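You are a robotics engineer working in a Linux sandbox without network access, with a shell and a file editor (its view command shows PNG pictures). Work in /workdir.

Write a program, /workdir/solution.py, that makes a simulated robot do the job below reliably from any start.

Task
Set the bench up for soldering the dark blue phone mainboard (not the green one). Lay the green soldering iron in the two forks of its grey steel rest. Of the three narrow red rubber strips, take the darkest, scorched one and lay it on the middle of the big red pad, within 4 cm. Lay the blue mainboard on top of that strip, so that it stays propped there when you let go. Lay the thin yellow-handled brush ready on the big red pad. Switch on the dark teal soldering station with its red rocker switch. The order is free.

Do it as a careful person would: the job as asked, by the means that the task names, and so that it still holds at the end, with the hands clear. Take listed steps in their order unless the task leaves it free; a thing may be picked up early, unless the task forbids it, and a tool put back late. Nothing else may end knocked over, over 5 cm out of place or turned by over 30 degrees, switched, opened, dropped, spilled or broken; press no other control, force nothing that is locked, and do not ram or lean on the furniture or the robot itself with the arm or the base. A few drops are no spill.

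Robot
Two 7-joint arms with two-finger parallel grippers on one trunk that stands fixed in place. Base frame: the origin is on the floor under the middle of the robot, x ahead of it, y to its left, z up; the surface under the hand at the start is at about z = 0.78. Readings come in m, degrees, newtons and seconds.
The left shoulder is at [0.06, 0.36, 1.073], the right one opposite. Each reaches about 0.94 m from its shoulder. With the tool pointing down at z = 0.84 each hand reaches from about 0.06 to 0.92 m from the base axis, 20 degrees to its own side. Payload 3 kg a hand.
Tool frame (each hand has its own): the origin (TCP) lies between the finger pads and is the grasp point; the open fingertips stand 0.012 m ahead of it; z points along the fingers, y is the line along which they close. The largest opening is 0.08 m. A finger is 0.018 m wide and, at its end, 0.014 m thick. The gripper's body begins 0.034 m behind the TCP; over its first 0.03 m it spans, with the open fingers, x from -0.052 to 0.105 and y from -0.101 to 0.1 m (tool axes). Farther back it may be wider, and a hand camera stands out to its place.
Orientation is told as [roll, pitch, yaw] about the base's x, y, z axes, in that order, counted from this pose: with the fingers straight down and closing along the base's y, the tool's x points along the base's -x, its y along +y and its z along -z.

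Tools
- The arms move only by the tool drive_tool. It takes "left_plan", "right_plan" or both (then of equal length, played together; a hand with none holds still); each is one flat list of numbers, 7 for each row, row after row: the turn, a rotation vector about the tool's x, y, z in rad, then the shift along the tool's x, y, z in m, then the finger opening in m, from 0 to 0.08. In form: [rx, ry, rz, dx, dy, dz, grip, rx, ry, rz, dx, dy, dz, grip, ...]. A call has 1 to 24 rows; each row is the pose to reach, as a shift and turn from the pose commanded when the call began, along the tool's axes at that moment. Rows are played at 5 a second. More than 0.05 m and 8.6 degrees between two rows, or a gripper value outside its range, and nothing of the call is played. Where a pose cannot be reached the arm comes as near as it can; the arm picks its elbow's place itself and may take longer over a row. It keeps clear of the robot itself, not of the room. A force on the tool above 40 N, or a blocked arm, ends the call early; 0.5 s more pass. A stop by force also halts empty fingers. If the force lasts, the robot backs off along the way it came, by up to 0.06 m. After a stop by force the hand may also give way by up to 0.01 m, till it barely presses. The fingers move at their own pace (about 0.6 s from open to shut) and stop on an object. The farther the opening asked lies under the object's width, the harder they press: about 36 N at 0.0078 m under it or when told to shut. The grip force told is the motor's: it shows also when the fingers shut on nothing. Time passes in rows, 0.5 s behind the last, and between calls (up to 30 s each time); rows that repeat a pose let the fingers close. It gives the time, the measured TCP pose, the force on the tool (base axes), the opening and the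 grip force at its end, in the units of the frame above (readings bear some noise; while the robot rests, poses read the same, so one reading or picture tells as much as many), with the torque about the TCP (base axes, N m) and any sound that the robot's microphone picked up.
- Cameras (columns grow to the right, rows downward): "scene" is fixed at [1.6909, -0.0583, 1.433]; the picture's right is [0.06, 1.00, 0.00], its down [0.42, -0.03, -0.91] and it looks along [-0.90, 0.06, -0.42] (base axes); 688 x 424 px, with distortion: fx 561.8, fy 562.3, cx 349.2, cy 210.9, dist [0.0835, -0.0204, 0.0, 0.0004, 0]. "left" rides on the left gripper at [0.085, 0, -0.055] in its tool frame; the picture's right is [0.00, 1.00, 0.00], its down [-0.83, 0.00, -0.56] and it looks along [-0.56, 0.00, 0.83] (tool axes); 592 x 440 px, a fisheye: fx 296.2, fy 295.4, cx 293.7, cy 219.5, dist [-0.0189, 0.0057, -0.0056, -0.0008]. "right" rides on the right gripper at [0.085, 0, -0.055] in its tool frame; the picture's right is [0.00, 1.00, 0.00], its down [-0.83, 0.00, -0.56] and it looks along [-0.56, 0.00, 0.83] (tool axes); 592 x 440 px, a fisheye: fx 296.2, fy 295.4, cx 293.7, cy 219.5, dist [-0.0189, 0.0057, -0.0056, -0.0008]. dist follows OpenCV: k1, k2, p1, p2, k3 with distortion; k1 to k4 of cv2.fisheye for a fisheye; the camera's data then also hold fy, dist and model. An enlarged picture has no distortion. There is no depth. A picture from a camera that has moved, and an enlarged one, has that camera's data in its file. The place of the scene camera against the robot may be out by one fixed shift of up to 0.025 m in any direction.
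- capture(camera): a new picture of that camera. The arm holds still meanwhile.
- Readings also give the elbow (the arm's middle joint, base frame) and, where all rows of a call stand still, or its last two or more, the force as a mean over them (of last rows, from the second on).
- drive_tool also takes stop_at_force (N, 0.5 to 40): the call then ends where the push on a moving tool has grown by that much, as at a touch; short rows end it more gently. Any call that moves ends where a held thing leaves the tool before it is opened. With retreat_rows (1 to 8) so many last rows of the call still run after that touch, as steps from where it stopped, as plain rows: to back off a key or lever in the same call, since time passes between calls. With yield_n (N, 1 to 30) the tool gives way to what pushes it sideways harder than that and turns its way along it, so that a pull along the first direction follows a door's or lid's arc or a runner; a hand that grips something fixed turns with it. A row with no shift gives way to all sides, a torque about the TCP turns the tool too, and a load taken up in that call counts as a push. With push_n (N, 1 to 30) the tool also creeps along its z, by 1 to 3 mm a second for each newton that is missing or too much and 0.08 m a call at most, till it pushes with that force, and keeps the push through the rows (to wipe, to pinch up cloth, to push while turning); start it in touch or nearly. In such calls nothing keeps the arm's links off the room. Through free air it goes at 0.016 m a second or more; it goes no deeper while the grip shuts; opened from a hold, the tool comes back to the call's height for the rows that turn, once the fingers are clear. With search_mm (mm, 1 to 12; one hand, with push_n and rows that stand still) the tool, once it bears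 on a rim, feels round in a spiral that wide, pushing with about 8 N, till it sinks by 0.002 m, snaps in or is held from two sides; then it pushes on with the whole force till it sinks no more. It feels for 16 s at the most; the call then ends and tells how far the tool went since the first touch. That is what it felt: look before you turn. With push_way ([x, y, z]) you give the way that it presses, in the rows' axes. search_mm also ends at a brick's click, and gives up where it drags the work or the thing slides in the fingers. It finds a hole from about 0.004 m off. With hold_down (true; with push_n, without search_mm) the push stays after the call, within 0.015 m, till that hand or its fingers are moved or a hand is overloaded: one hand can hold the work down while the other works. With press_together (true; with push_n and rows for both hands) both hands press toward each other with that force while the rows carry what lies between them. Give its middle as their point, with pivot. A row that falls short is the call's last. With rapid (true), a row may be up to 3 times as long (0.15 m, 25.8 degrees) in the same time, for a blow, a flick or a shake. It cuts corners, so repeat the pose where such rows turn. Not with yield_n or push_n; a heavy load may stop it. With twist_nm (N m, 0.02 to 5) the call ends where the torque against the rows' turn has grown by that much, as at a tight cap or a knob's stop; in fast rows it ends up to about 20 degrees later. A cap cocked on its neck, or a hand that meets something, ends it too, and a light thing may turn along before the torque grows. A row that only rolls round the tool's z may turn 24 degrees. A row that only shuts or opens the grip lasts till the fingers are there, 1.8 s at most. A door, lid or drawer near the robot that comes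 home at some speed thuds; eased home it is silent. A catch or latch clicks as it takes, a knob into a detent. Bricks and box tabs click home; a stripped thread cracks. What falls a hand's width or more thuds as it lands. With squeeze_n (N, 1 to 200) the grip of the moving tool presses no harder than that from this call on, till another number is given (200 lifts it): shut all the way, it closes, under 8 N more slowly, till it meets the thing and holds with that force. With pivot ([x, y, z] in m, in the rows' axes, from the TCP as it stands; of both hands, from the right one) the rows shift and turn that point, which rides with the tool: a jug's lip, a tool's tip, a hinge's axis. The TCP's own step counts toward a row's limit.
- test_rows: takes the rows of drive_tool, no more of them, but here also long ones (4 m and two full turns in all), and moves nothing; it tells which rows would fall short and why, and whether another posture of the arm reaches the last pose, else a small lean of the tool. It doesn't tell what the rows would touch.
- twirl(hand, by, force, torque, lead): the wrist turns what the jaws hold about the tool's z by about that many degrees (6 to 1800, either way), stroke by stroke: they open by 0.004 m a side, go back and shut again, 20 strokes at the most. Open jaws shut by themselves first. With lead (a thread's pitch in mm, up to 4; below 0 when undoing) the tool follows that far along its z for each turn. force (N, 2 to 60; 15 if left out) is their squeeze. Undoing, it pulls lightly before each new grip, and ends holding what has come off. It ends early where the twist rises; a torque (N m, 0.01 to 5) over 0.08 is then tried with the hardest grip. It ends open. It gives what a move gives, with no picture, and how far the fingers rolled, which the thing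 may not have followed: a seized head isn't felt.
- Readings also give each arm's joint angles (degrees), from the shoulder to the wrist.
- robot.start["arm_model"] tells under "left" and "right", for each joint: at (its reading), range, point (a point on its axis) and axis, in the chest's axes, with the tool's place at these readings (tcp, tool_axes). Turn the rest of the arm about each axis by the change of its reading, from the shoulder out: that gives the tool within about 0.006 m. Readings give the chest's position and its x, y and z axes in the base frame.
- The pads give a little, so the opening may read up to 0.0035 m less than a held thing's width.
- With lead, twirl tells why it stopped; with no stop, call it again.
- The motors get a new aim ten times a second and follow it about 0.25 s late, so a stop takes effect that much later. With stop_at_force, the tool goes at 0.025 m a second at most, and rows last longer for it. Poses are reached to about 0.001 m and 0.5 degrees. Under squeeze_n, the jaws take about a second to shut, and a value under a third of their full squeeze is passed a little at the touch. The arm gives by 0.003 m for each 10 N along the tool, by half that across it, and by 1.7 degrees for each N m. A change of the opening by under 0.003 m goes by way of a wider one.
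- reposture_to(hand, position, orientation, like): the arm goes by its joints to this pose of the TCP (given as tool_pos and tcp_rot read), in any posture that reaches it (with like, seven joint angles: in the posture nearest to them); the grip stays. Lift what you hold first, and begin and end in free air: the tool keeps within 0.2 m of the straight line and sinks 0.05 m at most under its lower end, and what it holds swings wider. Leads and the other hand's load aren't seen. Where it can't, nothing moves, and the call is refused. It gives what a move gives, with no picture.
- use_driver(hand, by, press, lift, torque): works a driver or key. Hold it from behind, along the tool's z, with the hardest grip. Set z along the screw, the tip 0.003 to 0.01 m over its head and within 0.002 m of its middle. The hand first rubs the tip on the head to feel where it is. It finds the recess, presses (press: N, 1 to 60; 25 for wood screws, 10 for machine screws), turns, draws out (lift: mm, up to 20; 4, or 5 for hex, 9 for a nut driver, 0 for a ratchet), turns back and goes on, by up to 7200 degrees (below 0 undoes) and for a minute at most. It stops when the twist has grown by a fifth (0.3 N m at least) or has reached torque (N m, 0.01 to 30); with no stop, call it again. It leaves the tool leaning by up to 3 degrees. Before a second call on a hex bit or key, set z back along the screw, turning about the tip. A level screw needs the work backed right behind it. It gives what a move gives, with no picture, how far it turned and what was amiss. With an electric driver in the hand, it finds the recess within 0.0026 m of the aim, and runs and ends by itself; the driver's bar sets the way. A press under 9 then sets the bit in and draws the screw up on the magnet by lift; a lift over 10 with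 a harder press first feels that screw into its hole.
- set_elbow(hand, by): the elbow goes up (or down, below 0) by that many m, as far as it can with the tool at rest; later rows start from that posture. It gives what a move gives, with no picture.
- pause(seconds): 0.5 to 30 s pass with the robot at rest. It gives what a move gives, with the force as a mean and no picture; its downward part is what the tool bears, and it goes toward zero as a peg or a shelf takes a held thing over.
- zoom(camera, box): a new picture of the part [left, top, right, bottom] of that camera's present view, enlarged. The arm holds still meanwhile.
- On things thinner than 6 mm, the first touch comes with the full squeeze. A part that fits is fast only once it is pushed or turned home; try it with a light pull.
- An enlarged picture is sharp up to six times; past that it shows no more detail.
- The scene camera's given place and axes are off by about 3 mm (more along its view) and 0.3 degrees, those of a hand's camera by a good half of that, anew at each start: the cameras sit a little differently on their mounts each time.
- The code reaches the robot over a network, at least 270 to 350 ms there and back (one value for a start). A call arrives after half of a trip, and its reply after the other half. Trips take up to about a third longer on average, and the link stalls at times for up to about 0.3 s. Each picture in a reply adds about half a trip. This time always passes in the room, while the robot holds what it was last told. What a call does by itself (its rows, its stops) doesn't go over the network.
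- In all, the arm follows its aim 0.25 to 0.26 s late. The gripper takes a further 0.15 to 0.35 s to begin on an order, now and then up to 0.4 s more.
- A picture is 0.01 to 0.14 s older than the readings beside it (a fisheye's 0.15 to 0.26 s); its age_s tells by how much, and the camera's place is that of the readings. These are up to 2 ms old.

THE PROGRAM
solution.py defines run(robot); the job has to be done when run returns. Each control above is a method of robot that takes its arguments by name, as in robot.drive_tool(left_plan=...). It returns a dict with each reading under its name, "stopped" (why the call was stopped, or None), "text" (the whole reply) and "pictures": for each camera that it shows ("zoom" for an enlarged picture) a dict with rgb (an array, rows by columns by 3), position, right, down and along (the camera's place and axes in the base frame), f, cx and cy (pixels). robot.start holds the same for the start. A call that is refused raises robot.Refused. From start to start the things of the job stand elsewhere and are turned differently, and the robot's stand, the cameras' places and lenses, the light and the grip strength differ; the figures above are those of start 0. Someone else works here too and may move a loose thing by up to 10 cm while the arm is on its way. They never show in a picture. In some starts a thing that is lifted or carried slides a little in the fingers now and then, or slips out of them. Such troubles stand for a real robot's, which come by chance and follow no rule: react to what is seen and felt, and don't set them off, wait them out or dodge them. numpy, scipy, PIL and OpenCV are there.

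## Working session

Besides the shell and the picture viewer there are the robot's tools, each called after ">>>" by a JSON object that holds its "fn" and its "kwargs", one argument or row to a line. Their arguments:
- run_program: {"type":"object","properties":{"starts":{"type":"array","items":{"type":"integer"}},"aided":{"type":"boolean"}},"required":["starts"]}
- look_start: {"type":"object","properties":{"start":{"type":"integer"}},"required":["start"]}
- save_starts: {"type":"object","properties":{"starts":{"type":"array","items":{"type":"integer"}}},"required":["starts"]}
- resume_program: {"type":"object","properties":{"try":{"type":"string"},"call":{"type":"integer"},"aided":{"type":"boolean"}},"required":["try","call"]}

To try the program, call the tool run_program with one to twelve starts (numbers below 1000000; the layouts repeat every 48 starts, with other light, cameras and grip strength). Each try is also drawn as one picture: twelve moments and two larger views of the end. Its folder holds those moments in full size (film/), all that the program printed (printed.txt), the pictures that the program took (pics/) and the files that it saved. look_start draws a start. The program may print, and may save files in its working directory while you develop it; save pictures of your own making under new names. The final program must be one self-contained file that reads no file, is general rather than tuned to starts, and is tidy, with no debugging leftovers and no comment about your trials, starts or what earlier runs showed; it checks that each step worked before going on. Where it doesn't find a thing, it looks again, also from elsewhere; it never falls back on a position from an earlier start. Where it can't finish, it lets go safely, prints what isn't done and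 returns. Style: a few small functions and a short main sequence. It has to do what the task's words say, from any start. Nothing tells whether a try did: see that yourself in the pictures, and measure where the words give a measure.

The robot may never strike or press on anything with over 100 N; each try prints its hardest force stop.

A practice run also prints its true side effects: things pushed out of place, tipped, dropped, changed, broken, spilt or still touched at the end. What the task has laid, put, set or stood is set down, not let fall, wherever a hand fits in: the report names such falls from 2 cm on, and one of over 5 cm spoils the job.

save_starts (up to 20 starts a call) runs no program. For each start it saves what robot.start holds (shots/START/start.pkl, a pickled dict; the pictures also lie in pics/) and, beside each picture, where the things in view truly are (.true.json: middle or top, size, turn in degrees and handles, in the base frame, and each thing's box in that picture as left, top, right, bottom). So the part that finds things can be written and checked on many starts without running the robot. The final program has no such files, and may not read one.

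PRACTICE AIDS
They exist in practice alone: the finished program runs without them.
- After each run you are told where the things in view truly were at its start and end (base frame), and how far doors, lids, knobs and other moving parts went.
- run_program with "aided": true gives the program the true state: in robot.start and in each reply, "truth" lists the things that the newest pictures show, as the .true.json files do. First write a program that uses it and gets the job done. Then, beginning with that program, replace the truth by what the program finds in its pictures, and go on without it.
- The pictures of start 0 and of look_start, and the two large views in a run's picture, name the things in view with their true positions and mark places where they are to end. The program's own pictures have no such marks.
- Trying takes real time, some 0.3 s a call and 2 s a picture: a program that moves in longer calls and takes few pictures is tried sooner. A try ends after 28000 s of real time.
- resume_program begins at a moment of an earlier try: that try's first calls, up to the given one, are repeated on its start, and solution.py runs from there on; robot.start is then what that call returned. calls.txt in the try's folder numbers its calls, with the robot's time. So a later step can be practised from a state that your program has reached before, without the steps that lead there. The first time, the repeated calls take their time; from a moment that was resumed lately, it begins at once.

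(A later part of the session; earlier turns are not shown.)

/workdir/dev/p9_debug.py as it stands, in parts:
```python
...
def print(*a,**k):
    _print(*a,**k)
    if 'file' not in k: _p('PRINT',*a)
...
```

>>> {"fn": "run_program", "kwargs": {
  "starts": [4,6,8,13,16,17,18,19],
  "aided": true
}}

```text
start 4: the program ran to its end; ended at 362 s after 144 calls; force stops 0; side effects: none; picture: runs/023_start4/film.png
truly, at the start (base frame, m): soldering iron middle [0.321, -0.047, 0.795], turned -101.0 degrees; iron rest top [0.347, -0.205, 0.804], turned -90.0 degrees; scorched rubber block middle [0.409, 0.145, 0.787], turned 0.0 degrees; red soldering pad middle [0.372, 0.02, 0.785], turned -92.0 degrees; blue phone mainboard middle [0.376, 0.081, 0.79], turned -4.0 degrees; yellow flux brush middle [0.645, 0.3, 0.784], turned -88.0 degrees; soldering station switch middle [0.606, -0.168, 0.83], turned to -12.0 degrees (shut -12.0, open 12.0); flux jar lid middle [0.6, 0.14, 0.801], turned -90.0 degrees; tan supply lead middle [0.415, 0.328, 0.845]; flux jar middle [0.6, 0.14, 0.791], turned -90.0 degrees; camera bracket middle [0.506, 0.151, 0.784], turned -92.0 degrees; white supply lead middle [0.401, 0.33, 0.844]; fan rotor middle [0.585, -0.43, 0.847], turned to -0.0 degrees (shut 0.0, open 360.0); broken display piece middle [0.498, 0.225, 0.781], turned 0.0 degrees; beige supply lead middle [0.409, 0.338, 0.84]; large shield can middle [0.505, 0.109, 0.784], turned -75.0 degrees
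truly, at the end (base frame, m): soldering iron middle [0.344, -0.19, 0.811], turned -89.0 degrees; iron rest top [0.347, -0.205, 0.804], turned -90.0 degrees; scorched rubber block middle [0.344, 0.027, 0.792], turned -91.0 degrees; red soldering pad middle [0.372, 0.019, 0.785], turned -92.0 degrees; blue phone mainboard middle [0.34, 0.038, 0.798], turned 88.0 degrees; yellow flux brush middle [0.373, 0.098, 0.792], turned -11.0 degrees; soldering station switch middle [0.606, -0.168, 0.83], turned to 12.0 degrees (shut -12.0, open 12.0); earpiece speaker middle [0.457, 0.056, 0.789], turned -65.0 degrees; white earbud middle [0.47, 0.069, 0.791], turned -102.0 degrees; tiny screw middle [0.426, 0.007, 0.789], turned -120.0 degrees; plastic pry stick middle [0.477, 0.043, 0.79], turned -28.0 degrees; silicone work mat middle [0.414, 0.034, 0.784], turned -92.0 degrees; key flex strip middle [0.408, 0.003, 0.788], turned -42.0 degrees; opened neckband module middle [0.478, 0.016, 0.791], turned -57.0 degrees; white ear tip middle [0.482, 0.102, 0.789], turned -87.0 degrees; taped sensor middle [0.475, 0.092, 0.785], turned -94.0 degrees
truly, parts that move: soldering station switch turns from -12 (shut) to 12 (open) degrees: -12 at the start, -12 to 12 on the way, 12 at the end; fan rotor turns from 0 (shut) to 360 (open) degrees: -0 at the start, -0 to -0 on the way, -0 at the end; temperature dial turns from 0 (shut) to 240 (open) degrees: 120 at the start, 120 to 120 on the way, 120 at the end; middle mat lid turns from 0 (shut) to 130 (open) degrees: -0 at the start, -0 to -0 on the way, -0 at the end; right mat lid turns from 0 (shut) to 130 (open) degrees: -0 at the start, -0 to -0 on the way, -0 at the end; left mat lid turns from 0 (shut) to 130 (open) degrees: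 -0 at the start, -0 to -0 on the way, -0 at the end; curing box lid turns from 0 (shut) to 100 (open) degrees: -0 at the start, -0 to -0 on the way, -0 at the end; tweezers arm turns from 0 (shut) to 5 (open) degrees: -0 at the start, -0 to -0 on the way, -0 at the end
The bench is set up.

start 6: the program ran to its end; ended at 498 s after 203 calls; force stops 0; side effects: none; picture: runs/023_start6/film.png
truly, at the start (base frame, m): soldering iron middle [0.321, -0.047, 0.795], turned -101.0 degrees; iron rest top [0.347, -0.205, 0.804], turned -90.0 degrees; scorched rubber block middle [0.409, 0.145, 0.787], turned 0.0 degrees; red soldering pad middle [0.372, 0.02, 0.785], turned -92.0 degrees; blue phone mainboard middle [0.369, 0.105, 0.79], turned -7.0 degrees; yellow flux brush middle [0.772, 0.119, 0.784], turned 78.0 degrees; soldering station switch middle [0.606, -0.168, 0.83], turned to -12.0 degrees (shut -12.0, open 12.0); fan rotor middle [0.585, -0.43, 0.847], turned to -0.0 degrees (shut 0.0, open 360.0); fume fan middle [0.57, -0.43, 0.842], turned -90.0 degrees; curing box cord middle [0.607, -0.339, 0.792]; fume fan switch middle [0.545, -0.465, 0.796], turned to -12.0 degrees (shut -12.0, open 12.0); fume fan cord middle [0.671, -0.427, 0.799]; solder mask jar lid middle [0.71, 0.185, 0.805], turned -90.0 degrees; flux jar lid middle [0.6, 0.14, 0.801], turned -90.0 degrees; fume fan plug middle [0.757, -0.425, 0.81], turned -90.0 degrees; curing box button middle [0.417, -0.352, 0.811], slid to -0.0 (shut 0.0, open 0.002)
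truly, at the end (base frame, m): soldering iron middle [0.343, -0.19, 0.811], turned -89.0 degrees; iron rest top [0.347, -0.205, 0.804], turned -90.0 degrees; scorched rubber block middle [0.343, 0.007, 0.792], turned -79.0 degrees; red soldering pad middle [0.372, 0.018, 0.785], turned -92.0 degrees; blue phone mainboard middle [0.34, 0.015, 0.798], turned -78.0 degrees; yellow flux brush middle [0.376, 0.104, 0.792], turned -2.0 degrees; soldering station switch middle [0.606, -0.168, 0.83], turned to 12.0 degrees (shut -12.0, open 12.0); white earbud middle [0.47, 0.069, 0.791], turned -102.0 degrees; white ear tip middle [0.483, 0.101, 0.789], turned -87.0 degrees; earpiece speaker middle [0.457, 0.055, 0.789], turned -66.0 degrees; earbud cell middle [0.475, 0.104, 0.785], turned -100.0 degrees; taped sensor middle [0.475, 0.092, 0.785], turned -94.0 degrees; plastic pry stick middle [0.477, 0.043, 0.79], turned -28.0 degrees; long rubber block middle [0.417, 0.175, 0.787], turned 0.0 degrees; large shield can middle [0.505, 0.108, 0.784], turned -75.0 degrees; square lithium cell middle [0.503, 0.068, 0.785], turned -70.0 degrees
truly, parts that move: soldering station switch turns from -12 (shut) to 12 (open) degrees: -12 at the start, -12 to 12 on the way, 12 at the end; fan rotor turns from 0 (shut) to 360 (open) degrees: -0 at the start, -0 to -0 on the way, -0 at the end; fume fan switch turns from -12 (shut) to 12 (open) degrees: -12 at the start, -12 to -12 on the way, -12 at the end; curing box button slides from 0 (shut) to 2 (open) mm: -0 at the start, -0 to -0 on the way, -0 at the end; charger switch turns from -12 (shut) to 12 (open) degrees: -12 at the start, -12 to -12 on the way, -12 at the end; temperature dial turns from 0 (shut) to 240 (open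) degrees: 120 at the start, 120 to 120 on the way, 120 at the end; middle mat lid turns from 0 (shut) to 130 (open) degrees: -0 at the start, -0 to -0 on the way, -0 at the end; right mat lid turns from 0 (shut) to 130 (open) degrees: -0 at the start, -0 to -0 on the way, -0 at the end
strip_on_pad: stopped in row 7 (left hand): the held thing left the tool; the commanded pose is now the measured one
strip_on_pad: stopped in row 10 (left hand): the held thing left the tool; the commanded pose is now the measured one
brush_on_pad: the fingers did not close well on the yellow brush
The bench is set up.

start 8: the program ran to its end; ended at 414 s after 161 calls; force stops 0; side effects: yellow flux brush was let fall 2 cm into its place; picture: runs/023_start8/film.png
truly, at the start (base frame, m): soldering iron middle [0.371, -0.097, 0.795], turned -101.0 degrees; iron rest top [0.397, -0.255, 0.804], turned -90.0 degrees; scorched rubber block middle [0.459, 0.095, 0.787], turned 0.0 degrees; red soldering pad middle [0.422, -0.03, 0.785], turned -92.0 degrees; blue phone mainboard middle [0.432, 0.05, 0.79], turned 20.0 degrees; yellow flux brush middle [0.695, 0.25, 0.784], turned -88.0 degrees; soldering station switch middle [0.656, -0.218, 0.83], turned to -12.0 degrees (shut -12.0, open 12.0); curing box lid middle [0.484, -0.321, 0.815], turned to -0.0 degrees (shut 0.0, open 100.0); fan rotor middle [0.635, -0.48, 0.847], turned to -0.0 degrees (shut 0.0, open 360.0); curing box button middle [0.467, -0.402, 0.811], slid to -0.0 (shut 0.0, open 0.002); tan supply lead middle [0.465, 0.278, 0.845]; flux jar lid middle [0.65, 0.09, 0.801], turned -90.0 degrees; UV curing box middle [0.485, -0.339, 0.795], turned -90.0 degrees; white supply lead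 middle [0.451, 0.28, 0.844]; beige supply lead middle [0.459, 0.288, 0.84]; soldering iron cord middle [0.548, -0.273, 0.784]
truly, at the end (base frame, m): soldering iron middle [0.395, -0.243, 0.811], turned -89.0 degrees; iron rest top [0.397, -0.256, 0.804], turned -90.0 degrees; scorched rubber block middle [0.395, -0.021, 0.792], turned -101.0 degrees; red soldering pad middle [0.422, -0.03, 0.785], turned -92.0 degrees; blue phone mainboard middle [0.395, -0.019, 0.798], turned 79.0 degrees; yellow flux brush middle [0.431, 0.047, 0.792], turned -11.0 degrees; soldering station switch middle [0.656, -0.218, 0.83], turned to 11.9 degrees (shut -12.0, open 12.0); white ear tip middle [0.533, 0.051, 0.789], turned -87.0 degrees; white earbud middle [0.52, 0.019, 0.791], turned -102.0 degrees; earbud cell middle [0.525, 0.054, 0.785], turned -101.0 degrees; taped sensor middle [0.525, 0.042, 0.785], turned -94.0 degrees; earpiece speaker middle [0.507, 0.006, 0.789], turned -66.0 degrees; long rubber block middle [0.467, 0.125, 0.787], turned 0.0 degrees; plastic pry stick middle [0.527, -0.007, 0.79], turned -28.0 degrees; large shield can middle [0.555, 0.058, 0.784], turned -75.0 degrees; square lithium cell middle [0.553, 0.018, 0.785], turned -70.0 degrees
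truly, parts that move: soldering station switch turns from -12 (shut) to 12 (open) degrees: -12 at the start, -12 to 12 on the way, 11.9 at the end; curing box lid turns from 0 (shut) to 100 (open) degrees: -0 at the start, -0 to -0 on the way, -0 at the end; fan rotor turns from 0 (shut) to 360 (open) degrees: -0 at the start, -0 to -0 on the way, -0 at the end; curing box button slides from 0 (shut) to 2 (open) mm: -0 at the start, -0 to -0 on the way, -0 at the end; temperature dial turns from 0 (shut) to 240 (open) degrees: 120 at the start, 120 to 120 on the way, 120 at the end; tweezers arm turns from 0 (shut) to 5 (open) degrees: -0 at the start, -0 to -0 on the way, -0 at the end; left mat lid turns from 0 (shut) to 130 (open) degrees: -0 at the start, -0 to -0 on the way, -0 at the end; middle mat lid turns from 0 (shut) to 130 (open) degrees: -0 at the start, -0 to -0 on the way, -0 at the end
The bench is set up.

start 13: the program ran to its end; ended at 441 s after 164 calls; force stops 0; side effects: none; picture: runs/023_start13/film.png
truly, at the start (base frame, m): soldering iron middle [0.371, -0.047, 0.795], turned -101.0 degrees; iron rest top [0.397, -0.205, 0.804], turned -90.0 degrees; scorched rubber block middle [0.459, 0.145, 0.787], turned 0.0 degrees; red soldering pad middle [0.422, 0.02, 0.785], turned -92.0 degrees; blue phone mainboard middle [0.433, 0.103, 0.792], turned -126.0 degrees; yellow flux brush middle [0.852, 0.319, 0.784], turned 88.0 degrees; soldering station switch middle [0.656, -0.168, 0.83], turned to -12.0 degrees (shut -12.0, open 12.0); tan supply lead middle [0.465, 0.328, 0.845]; white supply lead middle [0.451, 0.33, 0.844]; beige supply lead middle [0.459, 0.338, 0.84]; red supply lead middle [0.438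, 0.34, 0.832]; charger switch middle [0.59, 0.525, 0.987], turned to -12.0 degrees (shut -12.0, open 12.0); black jack adapter middle [0.542, 0.264, 0.783], turned -98.0 degrees; broken display piece middle [0.548, 0.225, 0.781], turned 0.0 degrees; earbud case lid middle [0.418, 0.366, 0.823], turned to -0.0 degrees (shut 0.0, open 105.0); long rubber block middle [0.467, 0.175, 0.787], turned 0.0 degrees
truly, at the end (base frame, m): soldering iron middle [0.394, -0.192, 0.811], turned -91.0 degrees; iron rest top [0.397, -0.206, 0.804], turned -90.0 degrees; scorched rubber block middle [0.395, 0.027, 0.792], turned -91.0 degrees; red soldering pad middle [0.422, 0.019, 0.785], turned -92.0 degrees; blue phone mainboard middle [0.397, 0.03, 0.798], turned 88.0 degrees; yellow flux brush middle [0.424, 0.1, 0.792], turned 8.0 degrees; soldering station switch middle [0.656, -0.168, 0.83], turned to 12.0 degrees (shut -12.0, open 12.0); white earbud middle [0.52, 0.069, 0.791], turned -102.0 degrees; white ear tip middle [0.532, 0.102, 0.789], turned -87.0 degrees; earpiece speaker middle [0.507, 0.055, 0.789], turned -66.0 degrees; earbud cell middle [0.525, 0.104, 0.785], turned -101.0 degrees; taped sensor middle [0.525, 0.092, 0.785], turned -94.0 degrees; plastic pry stick middle [0.527, 0.043, 0.79], turned -28.0 degrees; long rubber block middle [0.467, 0.175, 0.787], turned 0.0 degrees; large shield can middle [0.555, 0.108, 0.784], turned -75.0 degrees; square lithium cell middle [0.553, 0.068, 0.785], turned -70.0 degrees
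truly, parts that move: soldering station switch turns from -12 (shut) to 12 (open) degrees: -12 at the start, -12 to 12 on the way, 12 at the end; charger switch turns from -12 (shut) to 12 (open) degrees: -12 at the start, -12 to -12 on the way, -12 at the end; earbud case lid turns from 0 (shut) to 105 (open) degrees: -0 at the start, -0 to -0 on the way, -0 at the end; temperature dial turns from 0 (shut) to 240 (open) degrees: 120 at the start, 120 to 120 on the way, 120 at the end; tweezers arm turns from 0 (shut) to 5 (open) degrees: -0 at the start, -0 to -0 on the way, -0 at the end; middle mat lid turns from 0 (shut) to 130 (open) degrees: -0 at the start, -0 to -0 on the way, -0 at the end; curing box lid turns from 0 (shut) to 100 (open) degrees: -0 at the start, -0 to -0 on the way, -0 at the end; right mat lid turns from 0 (shut) to 130 (open) degrees: -0 at the start, -0 to -0 on the way, -0 at the end
The bench is set up.

start 16: the program ran to its end; ended at 396 s after 155 calls; force stops 0; side effects: none; picture: runs/023_start16/film.png
truly, at the start (base frame, m): soldering iron middle [0.321, -0.047, 0.795], turned -101.0 degrees; iron rest top [0.347, -0.205, 0.804], turned -90.0 degrees; scorched rubber block middle [0.409, 0.145, 0.787], turned 0.0 degrees; red soldering pad middle [0.372, 0.02, 0.785], turned -92.0 degrees; blue phone mainboard middle [0.33, 0.096, 0.79], turned 39.0 degrees; yellow flux brush middle [0.85, 0.281, 0.784], turned 104.0 degrees; soldering station switch middle [0.606, -0.168, 0.83], turned to -12.0 degrees (shut -12.0, open 12.0); tan supply lead middle [0.415, 0.328, 0.845]; fan rotor middle [0.585, -0.43, 0.847], turned to -0.0 degrees (shut 0.0, open 360.0); white supply lead middle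 [0.401, 0.33, 0.844]; beige supply lead middle [0.409, 0.338, 0.84]; red supply lead middle [0.388, 0.34, 0.832]; broken display piece middle [0.498, 0.225, 0.781], turned 0.0 degrees; black jack adapter middle [0.492, 0.264, 0.783], turned -98.0 degrees; charger switch middle [0.54, 0.525, 0.987], turned to -12.0 degrees (shut -12.0, open 12.0); fume fan middle [0.57, -0.43, 0.842], turned -90.0 degrees
truly, at the end (base frame, m): soldering iron middle [0.343, -0.192, 0.811], turned -92.0 degrees; iron rest top [0.347, -0.205, 0.804], turned -90.0 degrees; scorched rubber block middle [0.343, 0.026, 0.792], turned 88.0 degrees; red soldering pad middle [0.372, 0.02, 0.785], turned -92.0 degrees; blue phone mainboard middle [0.343, 0.026, 0.798], turned -93.0 degrees; yellow flux brush middle [0.373, 0.114, 0.792], turned 178.0 degrees; soldering station switch middle [0.606, -0.168, 0.83], turned to 11.8 degrees (shut -12.0, open 12.0); long rubber block middle [0.417, 0.176, 0.787], turned -1.0 degrees; white ear tip middle [0.482, 0.102, 0.789], turned -87.0 degrees; tan supply lead middle [0.415, 0.328, 0.845]; earbud cell middle [0.475, 0.104, 0.785], turned -101.0 degrees; white supply lead middle [0.401, 0.33, 0.844]; taped sensor middle [0.475, 0.092, 0.785], turned -94.0 degrees; white earbud middle [0.47, 0.069, 0.791], turned -102.0 degrees; loudspeaker module middle [0.396, 0.246, 0.785], turned -28.0 degrees; camera bracket middle [0.506, 0.15, 0.784], turned -92.0 degrees
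truly, parts that move: soldering station switch turns from -12 (shut) to 12 (open) degrees: -12 at the start, -12 to 12 on the way, 11.8 at the end; fan rotor turns from 0 (shut) to 360 (open) degrees: -0 at the start, -0 to -0 on the way, -0 at the end; charger switch turns from -12 (shut) to 12 (open) degrees: -12 at the start, -12 to -12 on the way, -12 at the end; temperature dial turns from 0 (shut) to 240 (open) degrees: 120 at the start, 120 to 120 on the way, 120 at the end; middle mat lid turns from 0 (shut) to 130 (open) degrees: -0 at the start, -0 to -0 on the way, -0 at the end; right mat lid turns from 0 (shut) to 130 (open) degrees: -0 at the start, -0 to -0 on the way, -0 at the end; left mat lid turns from 0 (shut) to 130 (open) degrees: -0 at the start, -0 to -0 on the way, -0 at the end; curing box lid turns from 0 (shut) to 100 (open) degrees: -0 at the start, -0 to -0 on the way, -0 at the end
The bench is set up.

start 17: the program ran to its end; ended at 370 s after 147 calls; force stops 0; side effects: none; picture: runs/023_start17/film.png
truly, at the start (base frame, m): soldering iron middle [0.321, 0.003, 0.795], turned -101.0 degrees; iron rest top [0.347, -0.155, 0.804], turned -90.0 degrees; scorched rubber block middle [0.409, 0.195, 0.787], turned 0.0 degrees; red soldering pad middle [0.372, 0.07, 0.785], turned -92.0 degrees; blue phone mainboard middle [0.399, 0.111, 0.79], turned 175.0 degrees; yellow flux brush middle [0.757, 0.199, 0.784], turned 83.0 degrees; soldering station switch middle [0.606, -0.118, 0.83], turned to -12.0 degrees (shut -12.0, open 12.0); flux jar lid middle [0.6, 0.19, 0.801], turned -90.0 degrees; charger switch middle [0.54, 0.575, 0.987], turned to -12.0 degrees (shut -12.0, open 12.0); board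 brush middle [0.591, 0.339, 0.786], turned -82.0 degrees; tan supply lead middle [0.415, 0.378, 0.845]; flux jar middle [0.6, 0.19, 0.791], turned -90.0 degrees; solder mask jar lid middle [0.71, 0.235, 0.805], turned -90.0 degrees; broken display piece middle [0.498, 0.275, 0.781], turned 0.0 degrees; white supply lead middle [0.401, 0.38, 0.844]; beige supply lead middle [0.409, 0.388, 0.84]
truly, at the end (base frame, m): soldering iron middle [0.344, -0.142, 0.811], turned -91.0 degrees; iron rest top [0.347, -0.156, 0.804], turned -90.0 degrees; scorched rubber block middle [0.343, 0.061, 0.792], turned 99.0 degrees; red soldering pad middle [0.372, 0.069, 0.785], turned -92.0 degrees; blue phone mainboard middle [0.34, 0.062, 0.798], turned -174.0 degrees; yellow flux brush middle [0.374, 0.149, 0.792], turned -172.0 degrees; soldering station switch middle [0.606, -0.118, 0.83], turned to 12.0 degrees (shut -12.0, open 12.0); long rubber block middle [0.417, 0.225, 0.787], turned 0.0 degrees; white ear tip middle [0.482, 0.152, 0.789], turned -87.0 degrees; earbud cell middle [0.475, 0.154, 0.785], turned -101.0 degrees; white earbud middle [0.47, 0.119, 0.791], turned -102.0 degrees; taped sensor middle [0.475, 0.142, 0.785], turned -94.0 degrees; earpiece speaker middle [0.457, 0.106, 0.789], turned -66.0 degrees; camera bracket middle [0.506, 0.201, 0.784], turned -92.0 degrees; large shield can middle [0.505, 0.159, 0.784], turned -75.0 degrees; tan supply lead middle [0.415, 0.378, 0.845]
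truly, parts that move: soldering station switch turns from -12 (shut) to 12 (open) degrees: -12 at the start, -12 to 12 on the way, 12 at the end; charger switch turns from -12 (shut) to 12 (open) degrees: -12 at the start, -12 to -12 on the way, -12 at the end; temperature dial turns from 0 (shut) to 240 (open) degrees: 120 at the start, 120 to 120 on the way, 120 at the end; right mat lid turns from 0 (shut) to 130 (open) degrees: -0 at the start, -0 to -0 on the way, -0 at the end; middle mat lid turns from 0 (shut) to 130 (open) degrees: -0 at the start, -0 to -0 on the way, -0 at the end; curing box lid turns from 0 (shut) to 100 (open) degrees: -0 at the start, -0 to -0 on the way, -0 at the end; tweezers arm turns from 0 (shut) to 5 (open) degrees: -0 at the start, -0 to -0 on the way, -0 at the end; curing box button slides from 0 (shut) to 2 (open) mm: -0 at the start, -0 to -0 on the way, -0 at the end
board_on_strip: stopped in row 10 (right hand): the held thing left the tool; the commanded pose is now the measured one
The bench is set up.

start 18: the program ran to its end; ended at 429 s after 166 calls; force stops 0; side effects: none; picture: runs/023_start18/film.png
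truly, at the start (base frame, m): soldering iron middle [0.321, -0.097, 0.795], turned -101.0 degrees; iron rest top [0.347, -0.255, 0.804], turned -90.0 degrees; scorched rubber block middle [0.409, 0.095, 0.787], turned 0.0 degrees; red soldering pad middle [0.372, -0.03, 0.785], turned -92.0 degrees; blue phone mainboard middle [0.332, 0.048, 0.79], turned 101.0 degrees; yellow flux brush middle [0.645, 0.25, 0.784], turned -88.0 degrees; soldering station switch middle [0.606, -0.218, 0.83], turned to -12.0 degrees (shut -12.0, open 12.0); fan rotor middle [0.585, -0.48, 0.847], turned to -0.0 degrees (shut 0.0, open 360.0); curing box lid middle [0.434, -0.321, 0.815], turned to -0.0 degrees (shut 0.0, open 100.0); flux jar lid middle [0.6, 0.09, 0.801], turned -90.0 degrees; fume fan middle [0.57, -0.48, 0.842], turned -90.0 degrees; curing box button middle [0.417, -0.401, 0.811], slid to -0.0 (shut 0.0, open 0.002); curing box cord middle [0.607, -0.389, 0.792]; solder mask jar lid middle [0.71, 0.135, 0.805], turned -90.0 degrees; flux jar middle [0.6, 0.09, 0.791], turned -90.0 degrees; UV curing box middle [0.435, -0.339, 0.795], turned -90.0 degrees
truly, at the end (base frame, m): soldering iron middle [0.343, -0.243, 0.811], turned -91.0 degrees; iron rest top [0.347, -0.255, 0.804], turned -90.0 degrees; scorched rubber block middle [0.344, -0.02, 0.792], turned -91.0 degrees; red soldering pad middle [0.372, -0.031, 0.785], turned -92.0 degrees; blue phone mainboard middle [0.343, -0.015, 0.798], turned 88.0 degrees; yellow flux brush middle [0.374, 0.048, 0.792], turned -12.0 degrees; soldering station switch middle [0.606, -0.218, 0.83], turned to 11.9 degrees (shut -12.0, open 12.0); white earbud middle [0.47, 0.019, 0.791], turned -102.0 degrees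; white ear tip middle [0.482, 0.052, 0.789], turned -87.0 degrees; earpiece speaker middle [0.457, 0.005, 0.789], turned -66.0 degrees; earbud cell middle [0.475, 0.054, 0.785], turned -101.0 degrees; taped sensor middle [0.475, 0.042, 0.785], turned -94.0 degrees; plastic pry stick middle [0.477, -0.007, 0.79], turned -28.0 degrees; silicone work mat middle [0.414, -0.016, 0.784], turned -92.0 degrees; long rubber block middle [0.417, 0.125, 0.787], turned 0.0 degrees; square lithium cell middle [0.503, 0.018, 0.785], turned -70.0 degrees
truly, parts that move: soldering station switch turns from -12 (shut) to 12 (open) degrees: -12 at the start, -12 to 12 on the way, 11.9 at the end; fan rotor turns from 0 (shut) to 360 (open) degrees: -0 at the start, -0 to -0 on the way, -0 at the end; curing box lid turns from 0 (shut) to 100 (open) degrees: -0 at the start, -0 to -0 on the way, -0 at the end; curing box button slides from 0 (shut) to 2 (open) mm: -0 at the start, -0 to -0 on the way, -0 at the end; temperature dial turns from 0 (shut) to 240 (open) degrees: 120 at the start, 120 to 120 on the way, 120 at the end; left mat lid turns from 0 (shut) to 130 (open) degrees: -0 at the start, -0 to -0 on the way, -0 at the end; middle mat lid turns from 0 (shut) to 130 (open) degrees: -0 at the start, -0 to -0 on the way, -0 at the end; right mat lid turns from 0 (shut) to 130 (open) degrees: -0 at the start, -0 to -0 on the way, -0 at the end
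The bench is set up.

start 19: the program ran to its end; ended at 478 s after 189 calls; force stops 0; side effects: none; picture: runs/023_start19/film.png
truly, at the start (base frame, m): soldering iron middle [0.371, -0.097, 0.795], turned -101.0 degrees; iron rest top [0.397, -0.255, 0.804], turned -90.0 degrees; scorched rubber block middle [0.459, 0.095, 0.787], turned 0.0 degrees; red soldering pad middle [0.422, -0.03, 0.785], turned -92.0 degrees; blue phone mainboard middle [0.391, 0.049, 0.79], turned -133.0 degrees; yellow flux brush middle [0.695, 0.25, 0.784], turned -88.0 degrees; soldering station switch middle [0.656, -0.218, 0.83], turned to -12.0 degrees (shut -12.0, open 12.0); tan supply lead middle [0.465, 0.278, 0.845]; white supply lead middle [0.451, 0.28, 0.844]; beige supply lead middle [0.459, 0.288, 0.84]; camera bracket middle [0.556, 0.101, 0.784], turned -92.0 degrees; broken display piece middle [0.548, 0.175, 0.781], turned 0.0 degrees; flux jar lid middle [0.65, 0.09, 0.801], turned -90.0 degrees; long rubber block middle [0.467, 0.125, 0.787], turned 0.0 degrees; black jack adapter middle [0.542, 0.214, 0.783], turned -98.0 degrees; large shield can middle [0.555, 0.059, 0.784], turned -75.0 degrees
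truly, at the end (base frame, m): soldering iron middle [0.395, -0.242, 0.811], turned -89.0 degrees; iron rest top [0.397, -0.255, 0.804], turned -90.0 degrees; scorched rubber block middle [0.393, -0.028, 0.792], turned -91.0 degrees; red soldering pad middle [0.422, -0.03, 0.785], turned -92.0 degrees; blue phone mainboard middle [0.39, -0.028, 0.798], turned -1.0 degrees; yellow flux brush middle [0.423, 0.059, 0.792], turned -2.0 degrees; soldering station switch middle [0.656, -0.218, 0.83], turned to 11.9 degrees (shut -12.0, open 12.0); white ear tip middle [0.532, 0.052, 0.789], turned -87.0 degrees; white earbud middle [0.52, 0.019, 0.791], turned -102.0 degrees; earbud cell middle [0.525, 0.054, 0.785], turned -101.0 degrees; long rubber block middle [0.467, 0.125, 0.787], turned 0.0 degrees; taped sensor middle [0.525, 0.042, 0.785], turned -94.0 degrees; earpiece speaker middle [0.507, 0.006, 0.789], turned -66.0 degrees; large shield can middle [0.555, 0.059, 0.784], turned -75.0 degrees; plastic pry stick middle [0.527, -0.007, 0.79], turned -28.0 degrees; camera bracket middle [0.556, 0.1, 0.784], turned -92.0 degrees
truly, parts that move: soldering station switch turns from -12 (shut) to 12 (open) degrees: -12 at the start, -12 to 11.9 on the way, 11.9 at the end; tweezers arm turns from 0 (shut) to 5 (open) degrees: -0 at the start, -0 to -0 on the way, -0 at the end; left mat lid turns from 0 (shut) to 130 (open) degrees: -0 at the start, -0 to -0 on the way, -0 at the end; middle mat lid turns from 0 (shut) to 130 (open) degrees: -0 at the start, -0 to -0 on the way, -0 at the end; temperature dial turns from 0 (shut) to 240 (open) degrees: 120 at the start, 120 to 120 on the way, 120 at the end; right mat lid turns from 0 (shut) to 130 (open) degrees: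 -0 at the start, -0 to -0 on the way, -0 at the end; charger switch turns from -12 (shut) to 12 (open) degrees: -12 at the start, -12 to -12 on the way, -12 at the end; earbud case lid turns from 0 (shut) to 105 (open) degrees: -0 at the start, -0 to -0 on the way, -0 at the end
brush_on_pad: stopped in row 3 (left hand): the held thing left the tool; the commanded pose is now the measured one
The bench is set up.
```

```bash
cd /workdir; for s in 4 6 8 13 16 17 18 19; do echo "== $s"; grep "CARRY\|touch\|!!\|jaws 0 \|SLID\|DRAG\|PRINT" runs/023_start$s/log.txt | grep -v "as much as was asked" | awk '/jaws 0 /{if(j){j=0;printf " w=%s\n",$5}else j=1;next} /touch/{printf "   t%s%s%s",$(NF-2),$(NF-1),$NF; next} {printf "\n%s", substr($0,1,170)}' | grep -v "^$" | sed 's/  */ /g' | grep -v "soldering iron" | cut -c1-200; done
```

```text
== 4
 t[0.4,0.1,0.4]
 115.8 #48 CARRY left blue mainboard 3.01 ((0.006, 0.0), 0, 0, 0, 0.0, 0.0437, 0.011) [0.382, 0.082, 0.8, -5.0, 0.0] [0.421, 0.083, 0.8, -2.0, 0.0] t[0.4,0.0,0.3] w=0.042
 t[1.4,-1.4,1.0]
 173.0 #69 SLID [0.3571, 0.1467]
 186.6 #75 CARRY left scorched strip 2.99 ((0.008, 0.0), 180, 0, 0, 0.0, 0.027, 0.011) [0.351, 0.146, 0.8, -1.0, 0.0] [0.343, 0.034, 0.804, -92.0, 0.0] t[-0.5,-0.6,0.2] w=0.0253
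 t[0.7,0.5,1.5]
 221.4 #89 CARRY left blue mainboard 2.02 ((0.006, 0.0), 180, 0, 0, 0.0, 0.0437, 0.011) [0.419, 0.083, 0.8, -181.0, 0.0] [0.342, 0.042, 0.808, -93.0, 0.0] t[-0.6,-0.2,0.4] w=0.042
 t[-1.2,-0.5,-0.3]
 283.6 #115 CARRY left yellow brush 3.35 ((0.048, 0.0), 0, 0, 0, 0.0, 0.0054, 0.003) [0.646, 0.253, 0.792, -88.0, 0.0] [0.419, 0.089, 0.8, -11.0, 0.0] t[-0.4,0.3,0.3] w=0.0046
 t[0.7,-0.1,0.3] t[0.1,-0.7,0.7]
 361.0 #144 PRINT The bench is set up.
== 6
 t[0.3,0.4,0.8]
 113.8 #48 CARRY left blue mainboard 2.76 ((0.0, 0.003), 270, 0, 0, 0.0, 0.063, 0.011) [0.369, 0.107, 0.8, -97.0, 0.0] [0.421, 0.068, 0.8, -182.0, 0.0] t[-0.2,-0.3,0.4] w=0.0608
 135.4 #56 !! [0.4212, 0.0679, 0.805] [0.5, 0.0, 177.8] 0.0399 stopped in row 7 (left hand): the held thing left the tool; the commanded pose is now the measured one None
 135.4 #56 PRINT strip_on_pad: stopped in row 7 (left hand): the held thing left the tool; the commanded pose is now the measured one
 175.7 #72 SLID [0.3556, 0.1441]
 188.8 #78 CARRY left scorched strip 4.21 ((0.008, 0.0), 180, 0, 0, 0.0, 0.027, 0.011) [0.349, 0.144, 0.8, -1.0, 0.0] [0.342, 0.022, 0.804, -82.0, 0.0] t[-0.2,-1.9,0.3] w=0.0259
 206.7 #85 !! [0.345, 0.0876, 0.8425] [0.2, 0.4, -38.7] 0.0001 stopped in row 10 (left hand): the held thing left the tool; the commanded pose is now the measured one Non
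 206.7 #85 PRINT strip_on_pad: stopped in row 10 (left hand): the held thing left the tool; the commanded pose is now the measured one
 222.8 #93 CARRY left scorched strip 3.46 ((0.0, 0.0), 0, 0, 0, 0.0, 0.027, 0.011) [0.352, 0.125, 0.8, -13.0, 0.0] [0.343, 0.007, 0.804, -81.0, 0.0] t[-0.6,-0.4,0.3] w=0.0258
 t[0.5,0.3,-3.8]
 252.9 #106 CARRY left blue mainboard 4.49 ((-0.009, 0.0), 0, 0, 0, 0.0, 0.0437, 0.005) [0.412, 0.068, 0.8, -110.0, 0.0] [0.338, 0.022, 0.808, -79.0, 0.0] t[0.6,-0.3,0.2] w=0.0403
 t[-0.1,-0.1,0.2]
 313.6 #131 CARRY left yellow brush 1.03 ((0.018, 0.0), 0, 0, 0, 0.0, 0.0068, 0.011) [0.775, 0.135, 0.792, 78.0, 0.0] [0.39, 0.099, 0.8, -1.0, 0.0] t[-0.7,-0.0,0.3] w=0.0
 338.0 #141 PRINT brush_on_pad: the fingers did not close well on the yellow brush
 374.8 #158 CARRY left yellow brush 0.99 ((-0.006, 0.0), 0, 0, 0, 0.0, 0.0077, 0.011) [0.764, 0.034, 0.792, 76.0, 0.0] [0.368, 0.107, 0.8, -1.0, 0.0] t[0.3,0.4,0.2] w=0.0066
 t[0.7,0.8,0.0] t[0.3,0.2,0.5]
 497.8 #203 PRINT The bench is set up.
== 8
 t[-0.3,-1.9,0.6]
 118.8 #50 CARRY left blue mainboard 3.41 ((0.0, 0.0), 270, 0, 0, 0.0, 0.063, 0.011) [0.434, 0.05, 0.8, -72.0, 0.0] [0.476, 0.02, 0.8, -2.0, 0.0] t[0.8,1.1,0.6] w=0.0608
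 t[0.1,0.8,0.2]
 178.6 #71 SLID [0.4057, 0.0925]
 191.4 #77 CARRY left scorched strip 2.23 ((-0.008, 0.0), 0, 0, 0, 0.0, 0.027, 0.011) [0.398, 0.095, 0.8, -3.0, 0.0] [0.396, -0.013, 0.804, -102.0, 0.0] t[-0.3,1.5,0.2] w=0.0251
 t[0.6,0.5,1.3]
 229.2 #92 CARRY left blue mainboard 3.77 ((0.0, 0.009), 90, 0, 0, 0.0, 0.063, 0.011) [0.468, 0.021, 0.8, -180.0, 0.0] [0.386, -0.018, 0.808, -191.0, 0.0] t[0.5,0.6,0.4] w=0.0617
 t[-0.1,0.3,0.4]
 291.8 #117 CARRY left yellow brush 3.42 ((0.048, 0.0), 0, 0, 0, 0.0, 0.0054, 0.003) [0.698, 0.203, 0.792, -88.0, 0.0] [0.471, 0.04, 0.8, -11.0, 0.0] t[-0.1,-0.5,0.3] w=0.0049
 t[0.6,-0.8,39.1] t[0.3,-0.5,0.5]
 413.3 #161 PRINT The bench is set up.
== 13
 t[-0.2,-0.4,0.6]
 119.0 #48 CARRY left blue mainboard 2.92 ((0.015, 0.0), 180, 0, 0, 0.0, 0.0437, 0.011) [0.424, 0.092, 0.8, 53.0, 0.0] [0.465, 0.088, 0.8, -72.0, 0.0] t[-1.0,0.9,0.3] w=0.0422
 t[0.8,0.4,0.2]
 179.2 #70 SLID [0.409, 0.1456]
 192.7 #76 CARRY left scorched strip 3.07 ((-0.012, 0.0), 0, 0, 0, 0.0, 0.027, 0.011) [0.4, 0.146, 0.8, -2.0, 0.0] [0.395, 0.036, 0.804, -92.0, 0.0] t[1.2,-1.5,0.1] w=0.025
 t[0.3,1.2,1.1]
 238.7 #93 CARRY left blue mainboard 2.48 ((0.0, 0.006), 90, 0, 0, 0.0, 0.063, 0.011) [0.463, 0.074, 0.8, -162.0, 0.0] [0.389, 0.029, 0.808, -183.0, 0.0] t[-1.0,-2.9,0.3] w=0.0616
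 t[-0.3,0.6,0.4]
 309.0 #120 CARRY left yellow brush 4.33 ((0.006, 0.0), 0, 12, 15, 0.0, 0.0076, 0.011) [0.853, 0.325, 0.794, 103.0, 12.0] [0.431, 0.1, 0.802, 8.0, 12.0] t[0.2,-0.5,0.4] w=0.0068
 t[-0.2,0.8,1.9] t[0.6,-0.3,0.2]
 440.6 #164 PRINT The bench is set up.
== 16
 t[-1.6,0.1,0.5]
 120.2 #50 CARRY left blue mainboard 4.63 ((-0.006, 0.0), 0, 0, 0, 0.0, 0.0437, 0.011) [0.325, 0.094, 0.8, 39.0, 0.0] [0.416, 0.079, 0.8, -92.0, 0.0] t[-0.6,0.8,0.6] w=0.0403
 t[-0.1,0.2,0.1]
 189.6 #75 SLID [0.3569, 0.1458]
 202.7 #81 CARRY left scorched strip 2.91 ((0.008, 0.0), 0, 0, 0, 0.0, 0.027, 0.011) [0.35, 0.148, 0.8, -178.0, 0.0] [0.343, 0.018, 0.804, -92.0, 0.0] t[0.9,-0.5,0.3] w=0.0257
 t[-1.0,0.5,1.3]
 235.6 #95 CARRY left blue mainboard 2.34 ((0.0, 0.0), 90, 0, 0, 0.0, 0.063, 0.011) [0.416, 0.074, 0.8, -1.0, 0.0] [0.342, 0.028, 0.808, -4.0, 0.0] t[-0.1,-0.7,0.1] w=0.0606
 t[-1.0,-0.6,0.3]
 299.6 #122 CARRY left yellow brush 1.16 ((0.006, 0.0), 180, -12, 0, 0.0, 0.0076, 0.011) [0.849, 0.287, 0.794, -77.0, -12.0] [0.368, 0.114, 0.802, -2.0, -12.0] t[-0.5,-0.4,0.5] w=0.0071
 t[-0.6,0.9,0.4] t[0.8,-0.0,0.7]
 395.2 #155 PRINT The bench is set up.
== 17
 t[0.3,-0.5,0.7]
 131.8 #55 SLID [0.3582, 0.1947]
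 168.6 #71 CARRY right scorched strip 4.58 ((0.012, 0.0), 180, 0, 0, 0.0, 0.027, 0.011) [0.348, 0.195, 0.8, 0.0, 0.0] [0.345, 0.05, 0.804, 98.0, 0.0] t[-0.2,0.7,0.5] w=0.0255
 t[-0.0,-0.5,1.5]
 203.3 #85 CARRY right blue mainboard 2.75 ((-0.009, 0.0), 0, 0, 0, 0.0, 0.0437, 0.011) [0.408, 0.109, 0.8, 176.0, 0.0] [0.35, 0.065, 0.808, 188.0, 0.0] t[0.2,0.1,0.1] w=0.0407
 222.7 #91 !! [0.3491, 0.0655, 0.8321] [0.2, 0.3, -172.2] 0.0254 stopped in row 10 (right hand): the held thing left the tool; the commanded pose is now the measured one 
 222.7 #91 PRINT board_on_strip: stopped in row 10 (right hand): the held thing left the tool; the commanded pose is now the measured one
 279.9 #116 CARRY left yellow brush 2.80 ((-0.006, 0.0), 180, -12, 0, 0.0, 0.0077, 0.011) [0.758, 0.193, 0.794, -97.0, -12.0] [0.381, 0.15, 0.802, 8.0, -12.0] t[-0.1,0.1,0.4] w=0.0068
 t[-0.3,0.2,0.2] t[1.4,-0.5,-0.1]
 369.8 #147 PRINT The bench is set up.
== 18
 t[0.4,-0.4,0.6]
 122.0 #51 CARRY left blue mainboard 2.90 ((0.006, 0.0), 180, 0, 0, 0.0, 0.0437, 0.011) [0.331, 0.053, 0.8, -79.0, 0.0] [0.423, 0.033, 0.8, -182.0, 0.0] t[-0.5,-0.3,0.3] w=0.0419
 t[0.5,0.4,1.1]
 180.5 #72 SLID [0.3558, 0.0953]
 193.4 #78 CARRY left scorched strip 2.30 ((-0.008, 0.0), 0, 0, 0, 0.0, 0.027, 0.011) [0.349, 0.095, 0.8, -2.0, 0.0] [0.344, -0.012, 0.804, -92.0, 0.0] t[-0.3,-0.5,0.5] w=0.0252
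 t[-0.6,-0.8,1.4]
 239.5 #95 CARRY left blue mainboard 1.84 ((0.006, 0.0), 180, 0, 0, 0.0, 0.0437, 0.011) [0.423, 0.033, 0.8, -181.0, 0.0] [0.344, -0.008, 0.808, -93.0, 0.0] t[0.4,0.0,0.1] w=0.0413
 t[-0.1,0.7,0.9]
 304.6 #121 CARRY left yellow brush 3.44 ((0.036, 0.0), 0, 20, 0, 0.0, 0.0055, 0.003) [0.648, 0.214, 0.794, -88.0, 20.0] [0.41, 0.04, 0.802, -12.0, 20.0] t[-0.4,-0.8,0.4] w=0.0053
 t[-0.2,-0.3,0.1] t[1.5,-0.6,0.3]
 428.0 #166 PRINT The bench is set up.
== 19
 t[0.7,-0.4,0.5]
 115.9 #48 CARRY left blue mainboard 3.18 ((0.003, 0.0), 0, 0, 0, 0.0, 0.0437, 0.011) [0.389, 0.045, 0.8, -134.0, 0.0] [0.468, 0.032, 0.8, -2.0, 0.0] t[0.9,-0.2,0.5] w=0.0423
 t[-0.2,1.1,0.2]
 173.6 #70 SLID [0.4049, 0.0938]
 186.9 #76 CARRY left scorched strip 2.40 ((0.008, 0.0), 180, 0, 0, 0.0, 0.027, 0.011) [0.398, 0.095, 0.8, -1.0, 0.0] [0.393, -0.021, 0.804, -92.0, 0.0] t[-0.1,0.2,0.3] w=0.0254
 t[-0.0,0.3,1.1]
 225.5 #92 CARRY left blue mainboard 1.05 ((0.0, 0.0), 0, 0, 0, 0.0, 0.0437, 0.011) [0.464, 0.033, 0.8, -1.0, 0.0] [0.392, -0.029, 0.808, -3.0, 0.0] t[1.1,-0.5,0.2] w=0.0419
 t[0.0,-0.2,0.7]
 286.8 #119 CARRY left yellow brush 3.49 ((0.042, 0.0), 0, 12, 0, 0.0, 0.0054, 0.003) [0.696, 0.209, 0.794, -88.0, 12.0] [0.462, 0.021, 0.802, -22.0, 12.0] t[0.6,-0.0,0.3]
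 308.9 #124 !! [0.6957, 0.2088, 0.7942] [-0.5, 12.4, -88.0] 0.0058 stopped in row 3 (left hand): the held thing left the tool; the commanded pose is now the measured one 
 308.9 #124 PRINT brush_on_pad: stopped in row 3 (left hand): the held thing left the tool; the commanded pose is now the measured one
 350.8 #144 CARRY left yellow brush 3.27 ((0.018, 0.0), 0, 27, 0, 0.0, 0.0068, 0.003) [0.695, 0.233, 0.795, -88.0, 27.0] [0.442, 0.057, 0.803, -2.0, 27.0] t[0.3,-1.2,0.1] w=0.0057
 t[-0.1,0.4,0.2] t[0.5,-0.5,0.6]
 477.2 #189 PRINT The bench is set up.
```

```bash
cd /workdir && grep -A8 "CARRY.*brush" runs/023_start8/log.txt | cut -c1-160; sed -n 118,130p runs/023_start8/calls.txt; cp solution.py dev/solution_023.py; cat > solution.py <<'E'
import numpy as np, cv2
def run(robot):
    print({k:v for k,v in robot.start.items() if k.startswith('left') and 'joint' not in k})
    p=robot.capture(camera='scene')['pictures']['scene']
    q=np.array([0.43,0.04,0.81])-p['position']; z=q@p['along']; c=p['cx']+p['f']*(q@p['right'])/z; r=p['cy']+p['f']*(q@p['down'])/z
    a=robot.zoom(camera='scene',box=[int(c-60),int(r-45),int(c+60),int(r+45)])['pictures']['zoom']['rgb']
    b=robot.capture(camera='left')['pictures']['left']['rgb']
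    cv2.imwrite('a.png',a[...,::-1]); cv2.imwrite('b.png',b[...,::-1])
E
```

```text
 291.8 #117 CARRY left yellow brush 3.42 ((0.048, 0.0), 0, 0, 0, 0.0, 0.0054, 0.003) [0.698, 0.203, 0.792, -88.0, 0.0] [0.471, 0.04, 0.8, -11.0, 0.0]
 307.4 #119   at left [0.7, 0.2, 0.82, -88.0, 0.1] [14.0, 38.0, -0.0, 102.0, 0.0, 40.0, -74.0]
 311.4 #121 touch [0.6981, 0.2025, 0.7923, -88.3, 0.2] off [-0.1, -0.5, 0.3]
 313.3 #122 jaws 0 0.0054
 314.8 #123 jaws 0 0.0049
 322.3 #125   at left [0.47, 0.04, 0.86, -10.9, 0.2] [44.0, 16.0, -6.0, 133.0, 3.0, 31.0, 25.0]
 324.4 #126 touch [0.4716, 0.0395, 0.8391, -10.9, 0.2] off [0.6, -0.8, 39.1]
 326.9 #128 jaws 0.015 0.0148
 331.5 #130   at left [0.48, -0.05, 1.01, -15.1, 19.8] [43.0, 20.0, -2.0, 98.0, 10.0, 80.0, 23.0]
118 305.9 s drive_tool
119 307.4 s drive_tool
120 308.8 s drive_tool
121 311.4 s drive_tool
122 313.3 s drive_tool
123 314.8 s drive_tool
124 319.6 s drive_tool
125 322.3 s drive_tool
126 324.4 s drive_tool
127 325.4 s drive_tool
128 326.9 s drive_tool
129 328.5 s drive_tool
130 331.5 s drive_tool
```

>>> {"fn": "resume_program", "kwargs": {
  "try": "023_start8",
  "call": 126,
  "aided": true
}}

```text
start 8: the program ran to its end; ended at 326 s after 3 calls; force stops 0; side effects: flux brush is still touched; picture: runs/024_start8/film.png
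truly, at the start (base frame, m): soldering iron middle [0.371, -0.097, 0.795], turned -101.0 degrees; iron rest top [0.397, -0.255, 0.804], turned -90.0 degrees; scorched rubber block middle [0.459, 0.095, 0.787], turned 0.0 degrees; red soldering pad middle [0.422, -0.03, 0.785], turned -92.0 degrees; blue phone mainboard middle [0.432, 0.05, 0.79], turned 20.0 degrees; yellow flux brush middle [0.695, 0.25, 0.784], turned -88.0 degrees; soldering station switch middle [0.656, -0.218, 0.83], turned to -12.0 degrees (shut -12.0, open 12.0); curing box lid middle [0.484, -0.321, 0.815], turned to -0.0 degrees (shut 0.0, open 100.0); fan rotor middle [0.635, -0.48, 0.847], turned to -0.0 degrees (shut 0.0, open 360.0); curing box button middle [0.467, -0.402, 0.811], slid to -0.0 (shut 0.0, open 0.002); tan supply lead middle [0.465, 0.278, 0.845]; flux jar lid middle [0.65, 0.09, 0.801], turned -90.0 degrees; UV curing box middle [0.485, -0.339, 0.795], turned -90.0 degrees; white supply lead middle [0.451, 0.28, 0.844]; beige supply lead middle [0.459, 0.288, 0.84]; soldering iron cord middle [0.548, -0.273, 0.784]
truly, at the end (base frame, m): soldering iron middle [0.395, -0.243, 0.811], turned -89.0 degrees; iron rest top [0.397, -0.256, 0.804], turned -90.0 degrees; scorched rubber block middle [0.395, -0.021, 0.792], turned -101.0 degrees; red soldering pad middle [0.422, -0.03, 0.785], turned -92.0 degrees; blue phone mainboard middle [0.395, -0.019, 0.798], turned 79.0 degrees; yellow flux brush middle [0.427, 0.048, 0.816], turned -11.0 degrees; soldering station switch middle [0.656, -0.218, 0.83], turned to -12.0 degrees (shut -12.0, open 12.0); earpiece speaker middle [0.507, 0.006, 0.789], turned -66.0 degrees; white earbud middle [0.52, 0.019, 0.791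], turned -102.0 degrees; taped sensor middle [0.525, 0.042, 0.785], turned -94.0 degrees; silicone work mat middle [0.464, -0.016, 0.784], turned -92.0 degrees; earbud cell middle [0.525, 0.054, 0.785], turned -101.0 degrees; white ear tip middle [0.533, 0.051, 0.789], turned -87.0 degrees; plastic pry stick middle [0.527, -0.007, 0.79], turned -28.0 degrees; tiny screw middle [0.477, -0.042, 0.789], turned -120.0 degrees; long rubber block middle [0.467, 0.125, 0.787], turned 0.0 degrees
truly, parts that move: soldering station switch turns from -12 (shut) to 12 (open) degrees: -12 at the start, -12 to -12 on the way, -12 at the end; curing box lid turns from 0 (shut) to 100 (open) degrees: -0 at the start, -0 to -0 on the way, -0 at the end; fan rotor turns from 0 (shut) to 360 (open) degrees: -0 at the start, -0 to -0 on the way, -0 at the end; curing box button slides from 0 (shut) to 2 (open) mm: -0 at the start, -0 to -0 on the way, -0 at the end; temperature dial turns from 0 (shut) to 240 (open) degrees: 120 at the start, 120 to 120 on the way, 120 at the end; tweezers arm turns from 0 (shut) to 5 (open) degrees: -0 at the start, -0 to -0 on the way, -0 at the end; left mat lid turns from 0 (shut) to 130 (open) degrees: -0 at the start, -0 to -0 on the way, -0 at the end; middle mat lid turns from 0 (shut) to 130 (open) degrees: -0 at the start, -0 to -0 on the way, -0 at the end
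{'left_tool_pos': [0.4718, 0.0392, 0.8389], 'left_tcp_rot': [0.1, 0.2, -10.9], 'left_force': [0.2, 0.6, -0.5], 'left_moment': [-0.02, 0.01, 0.02], 'left_width': 0.0046, 'left_grip_force': 38.6, 'left_elbow': [0.1961, 0.2419, 1.3442]}
```

```bash
cd /workdir && cp dev/solution_023.py solution.py && python - <<'E'
import cv2,numpy as np
a=cv2.imread('runs/024_start8/a.png'); b=cv2.imread('runs/024_start8/b.png')
a=cv2.resize(a,(int(a.shape[1]*440/a.shape[0]),440)); cv2.imwrite('pics/a.png',np.hstack([a,b]))
E
```

```text
(no output)
```

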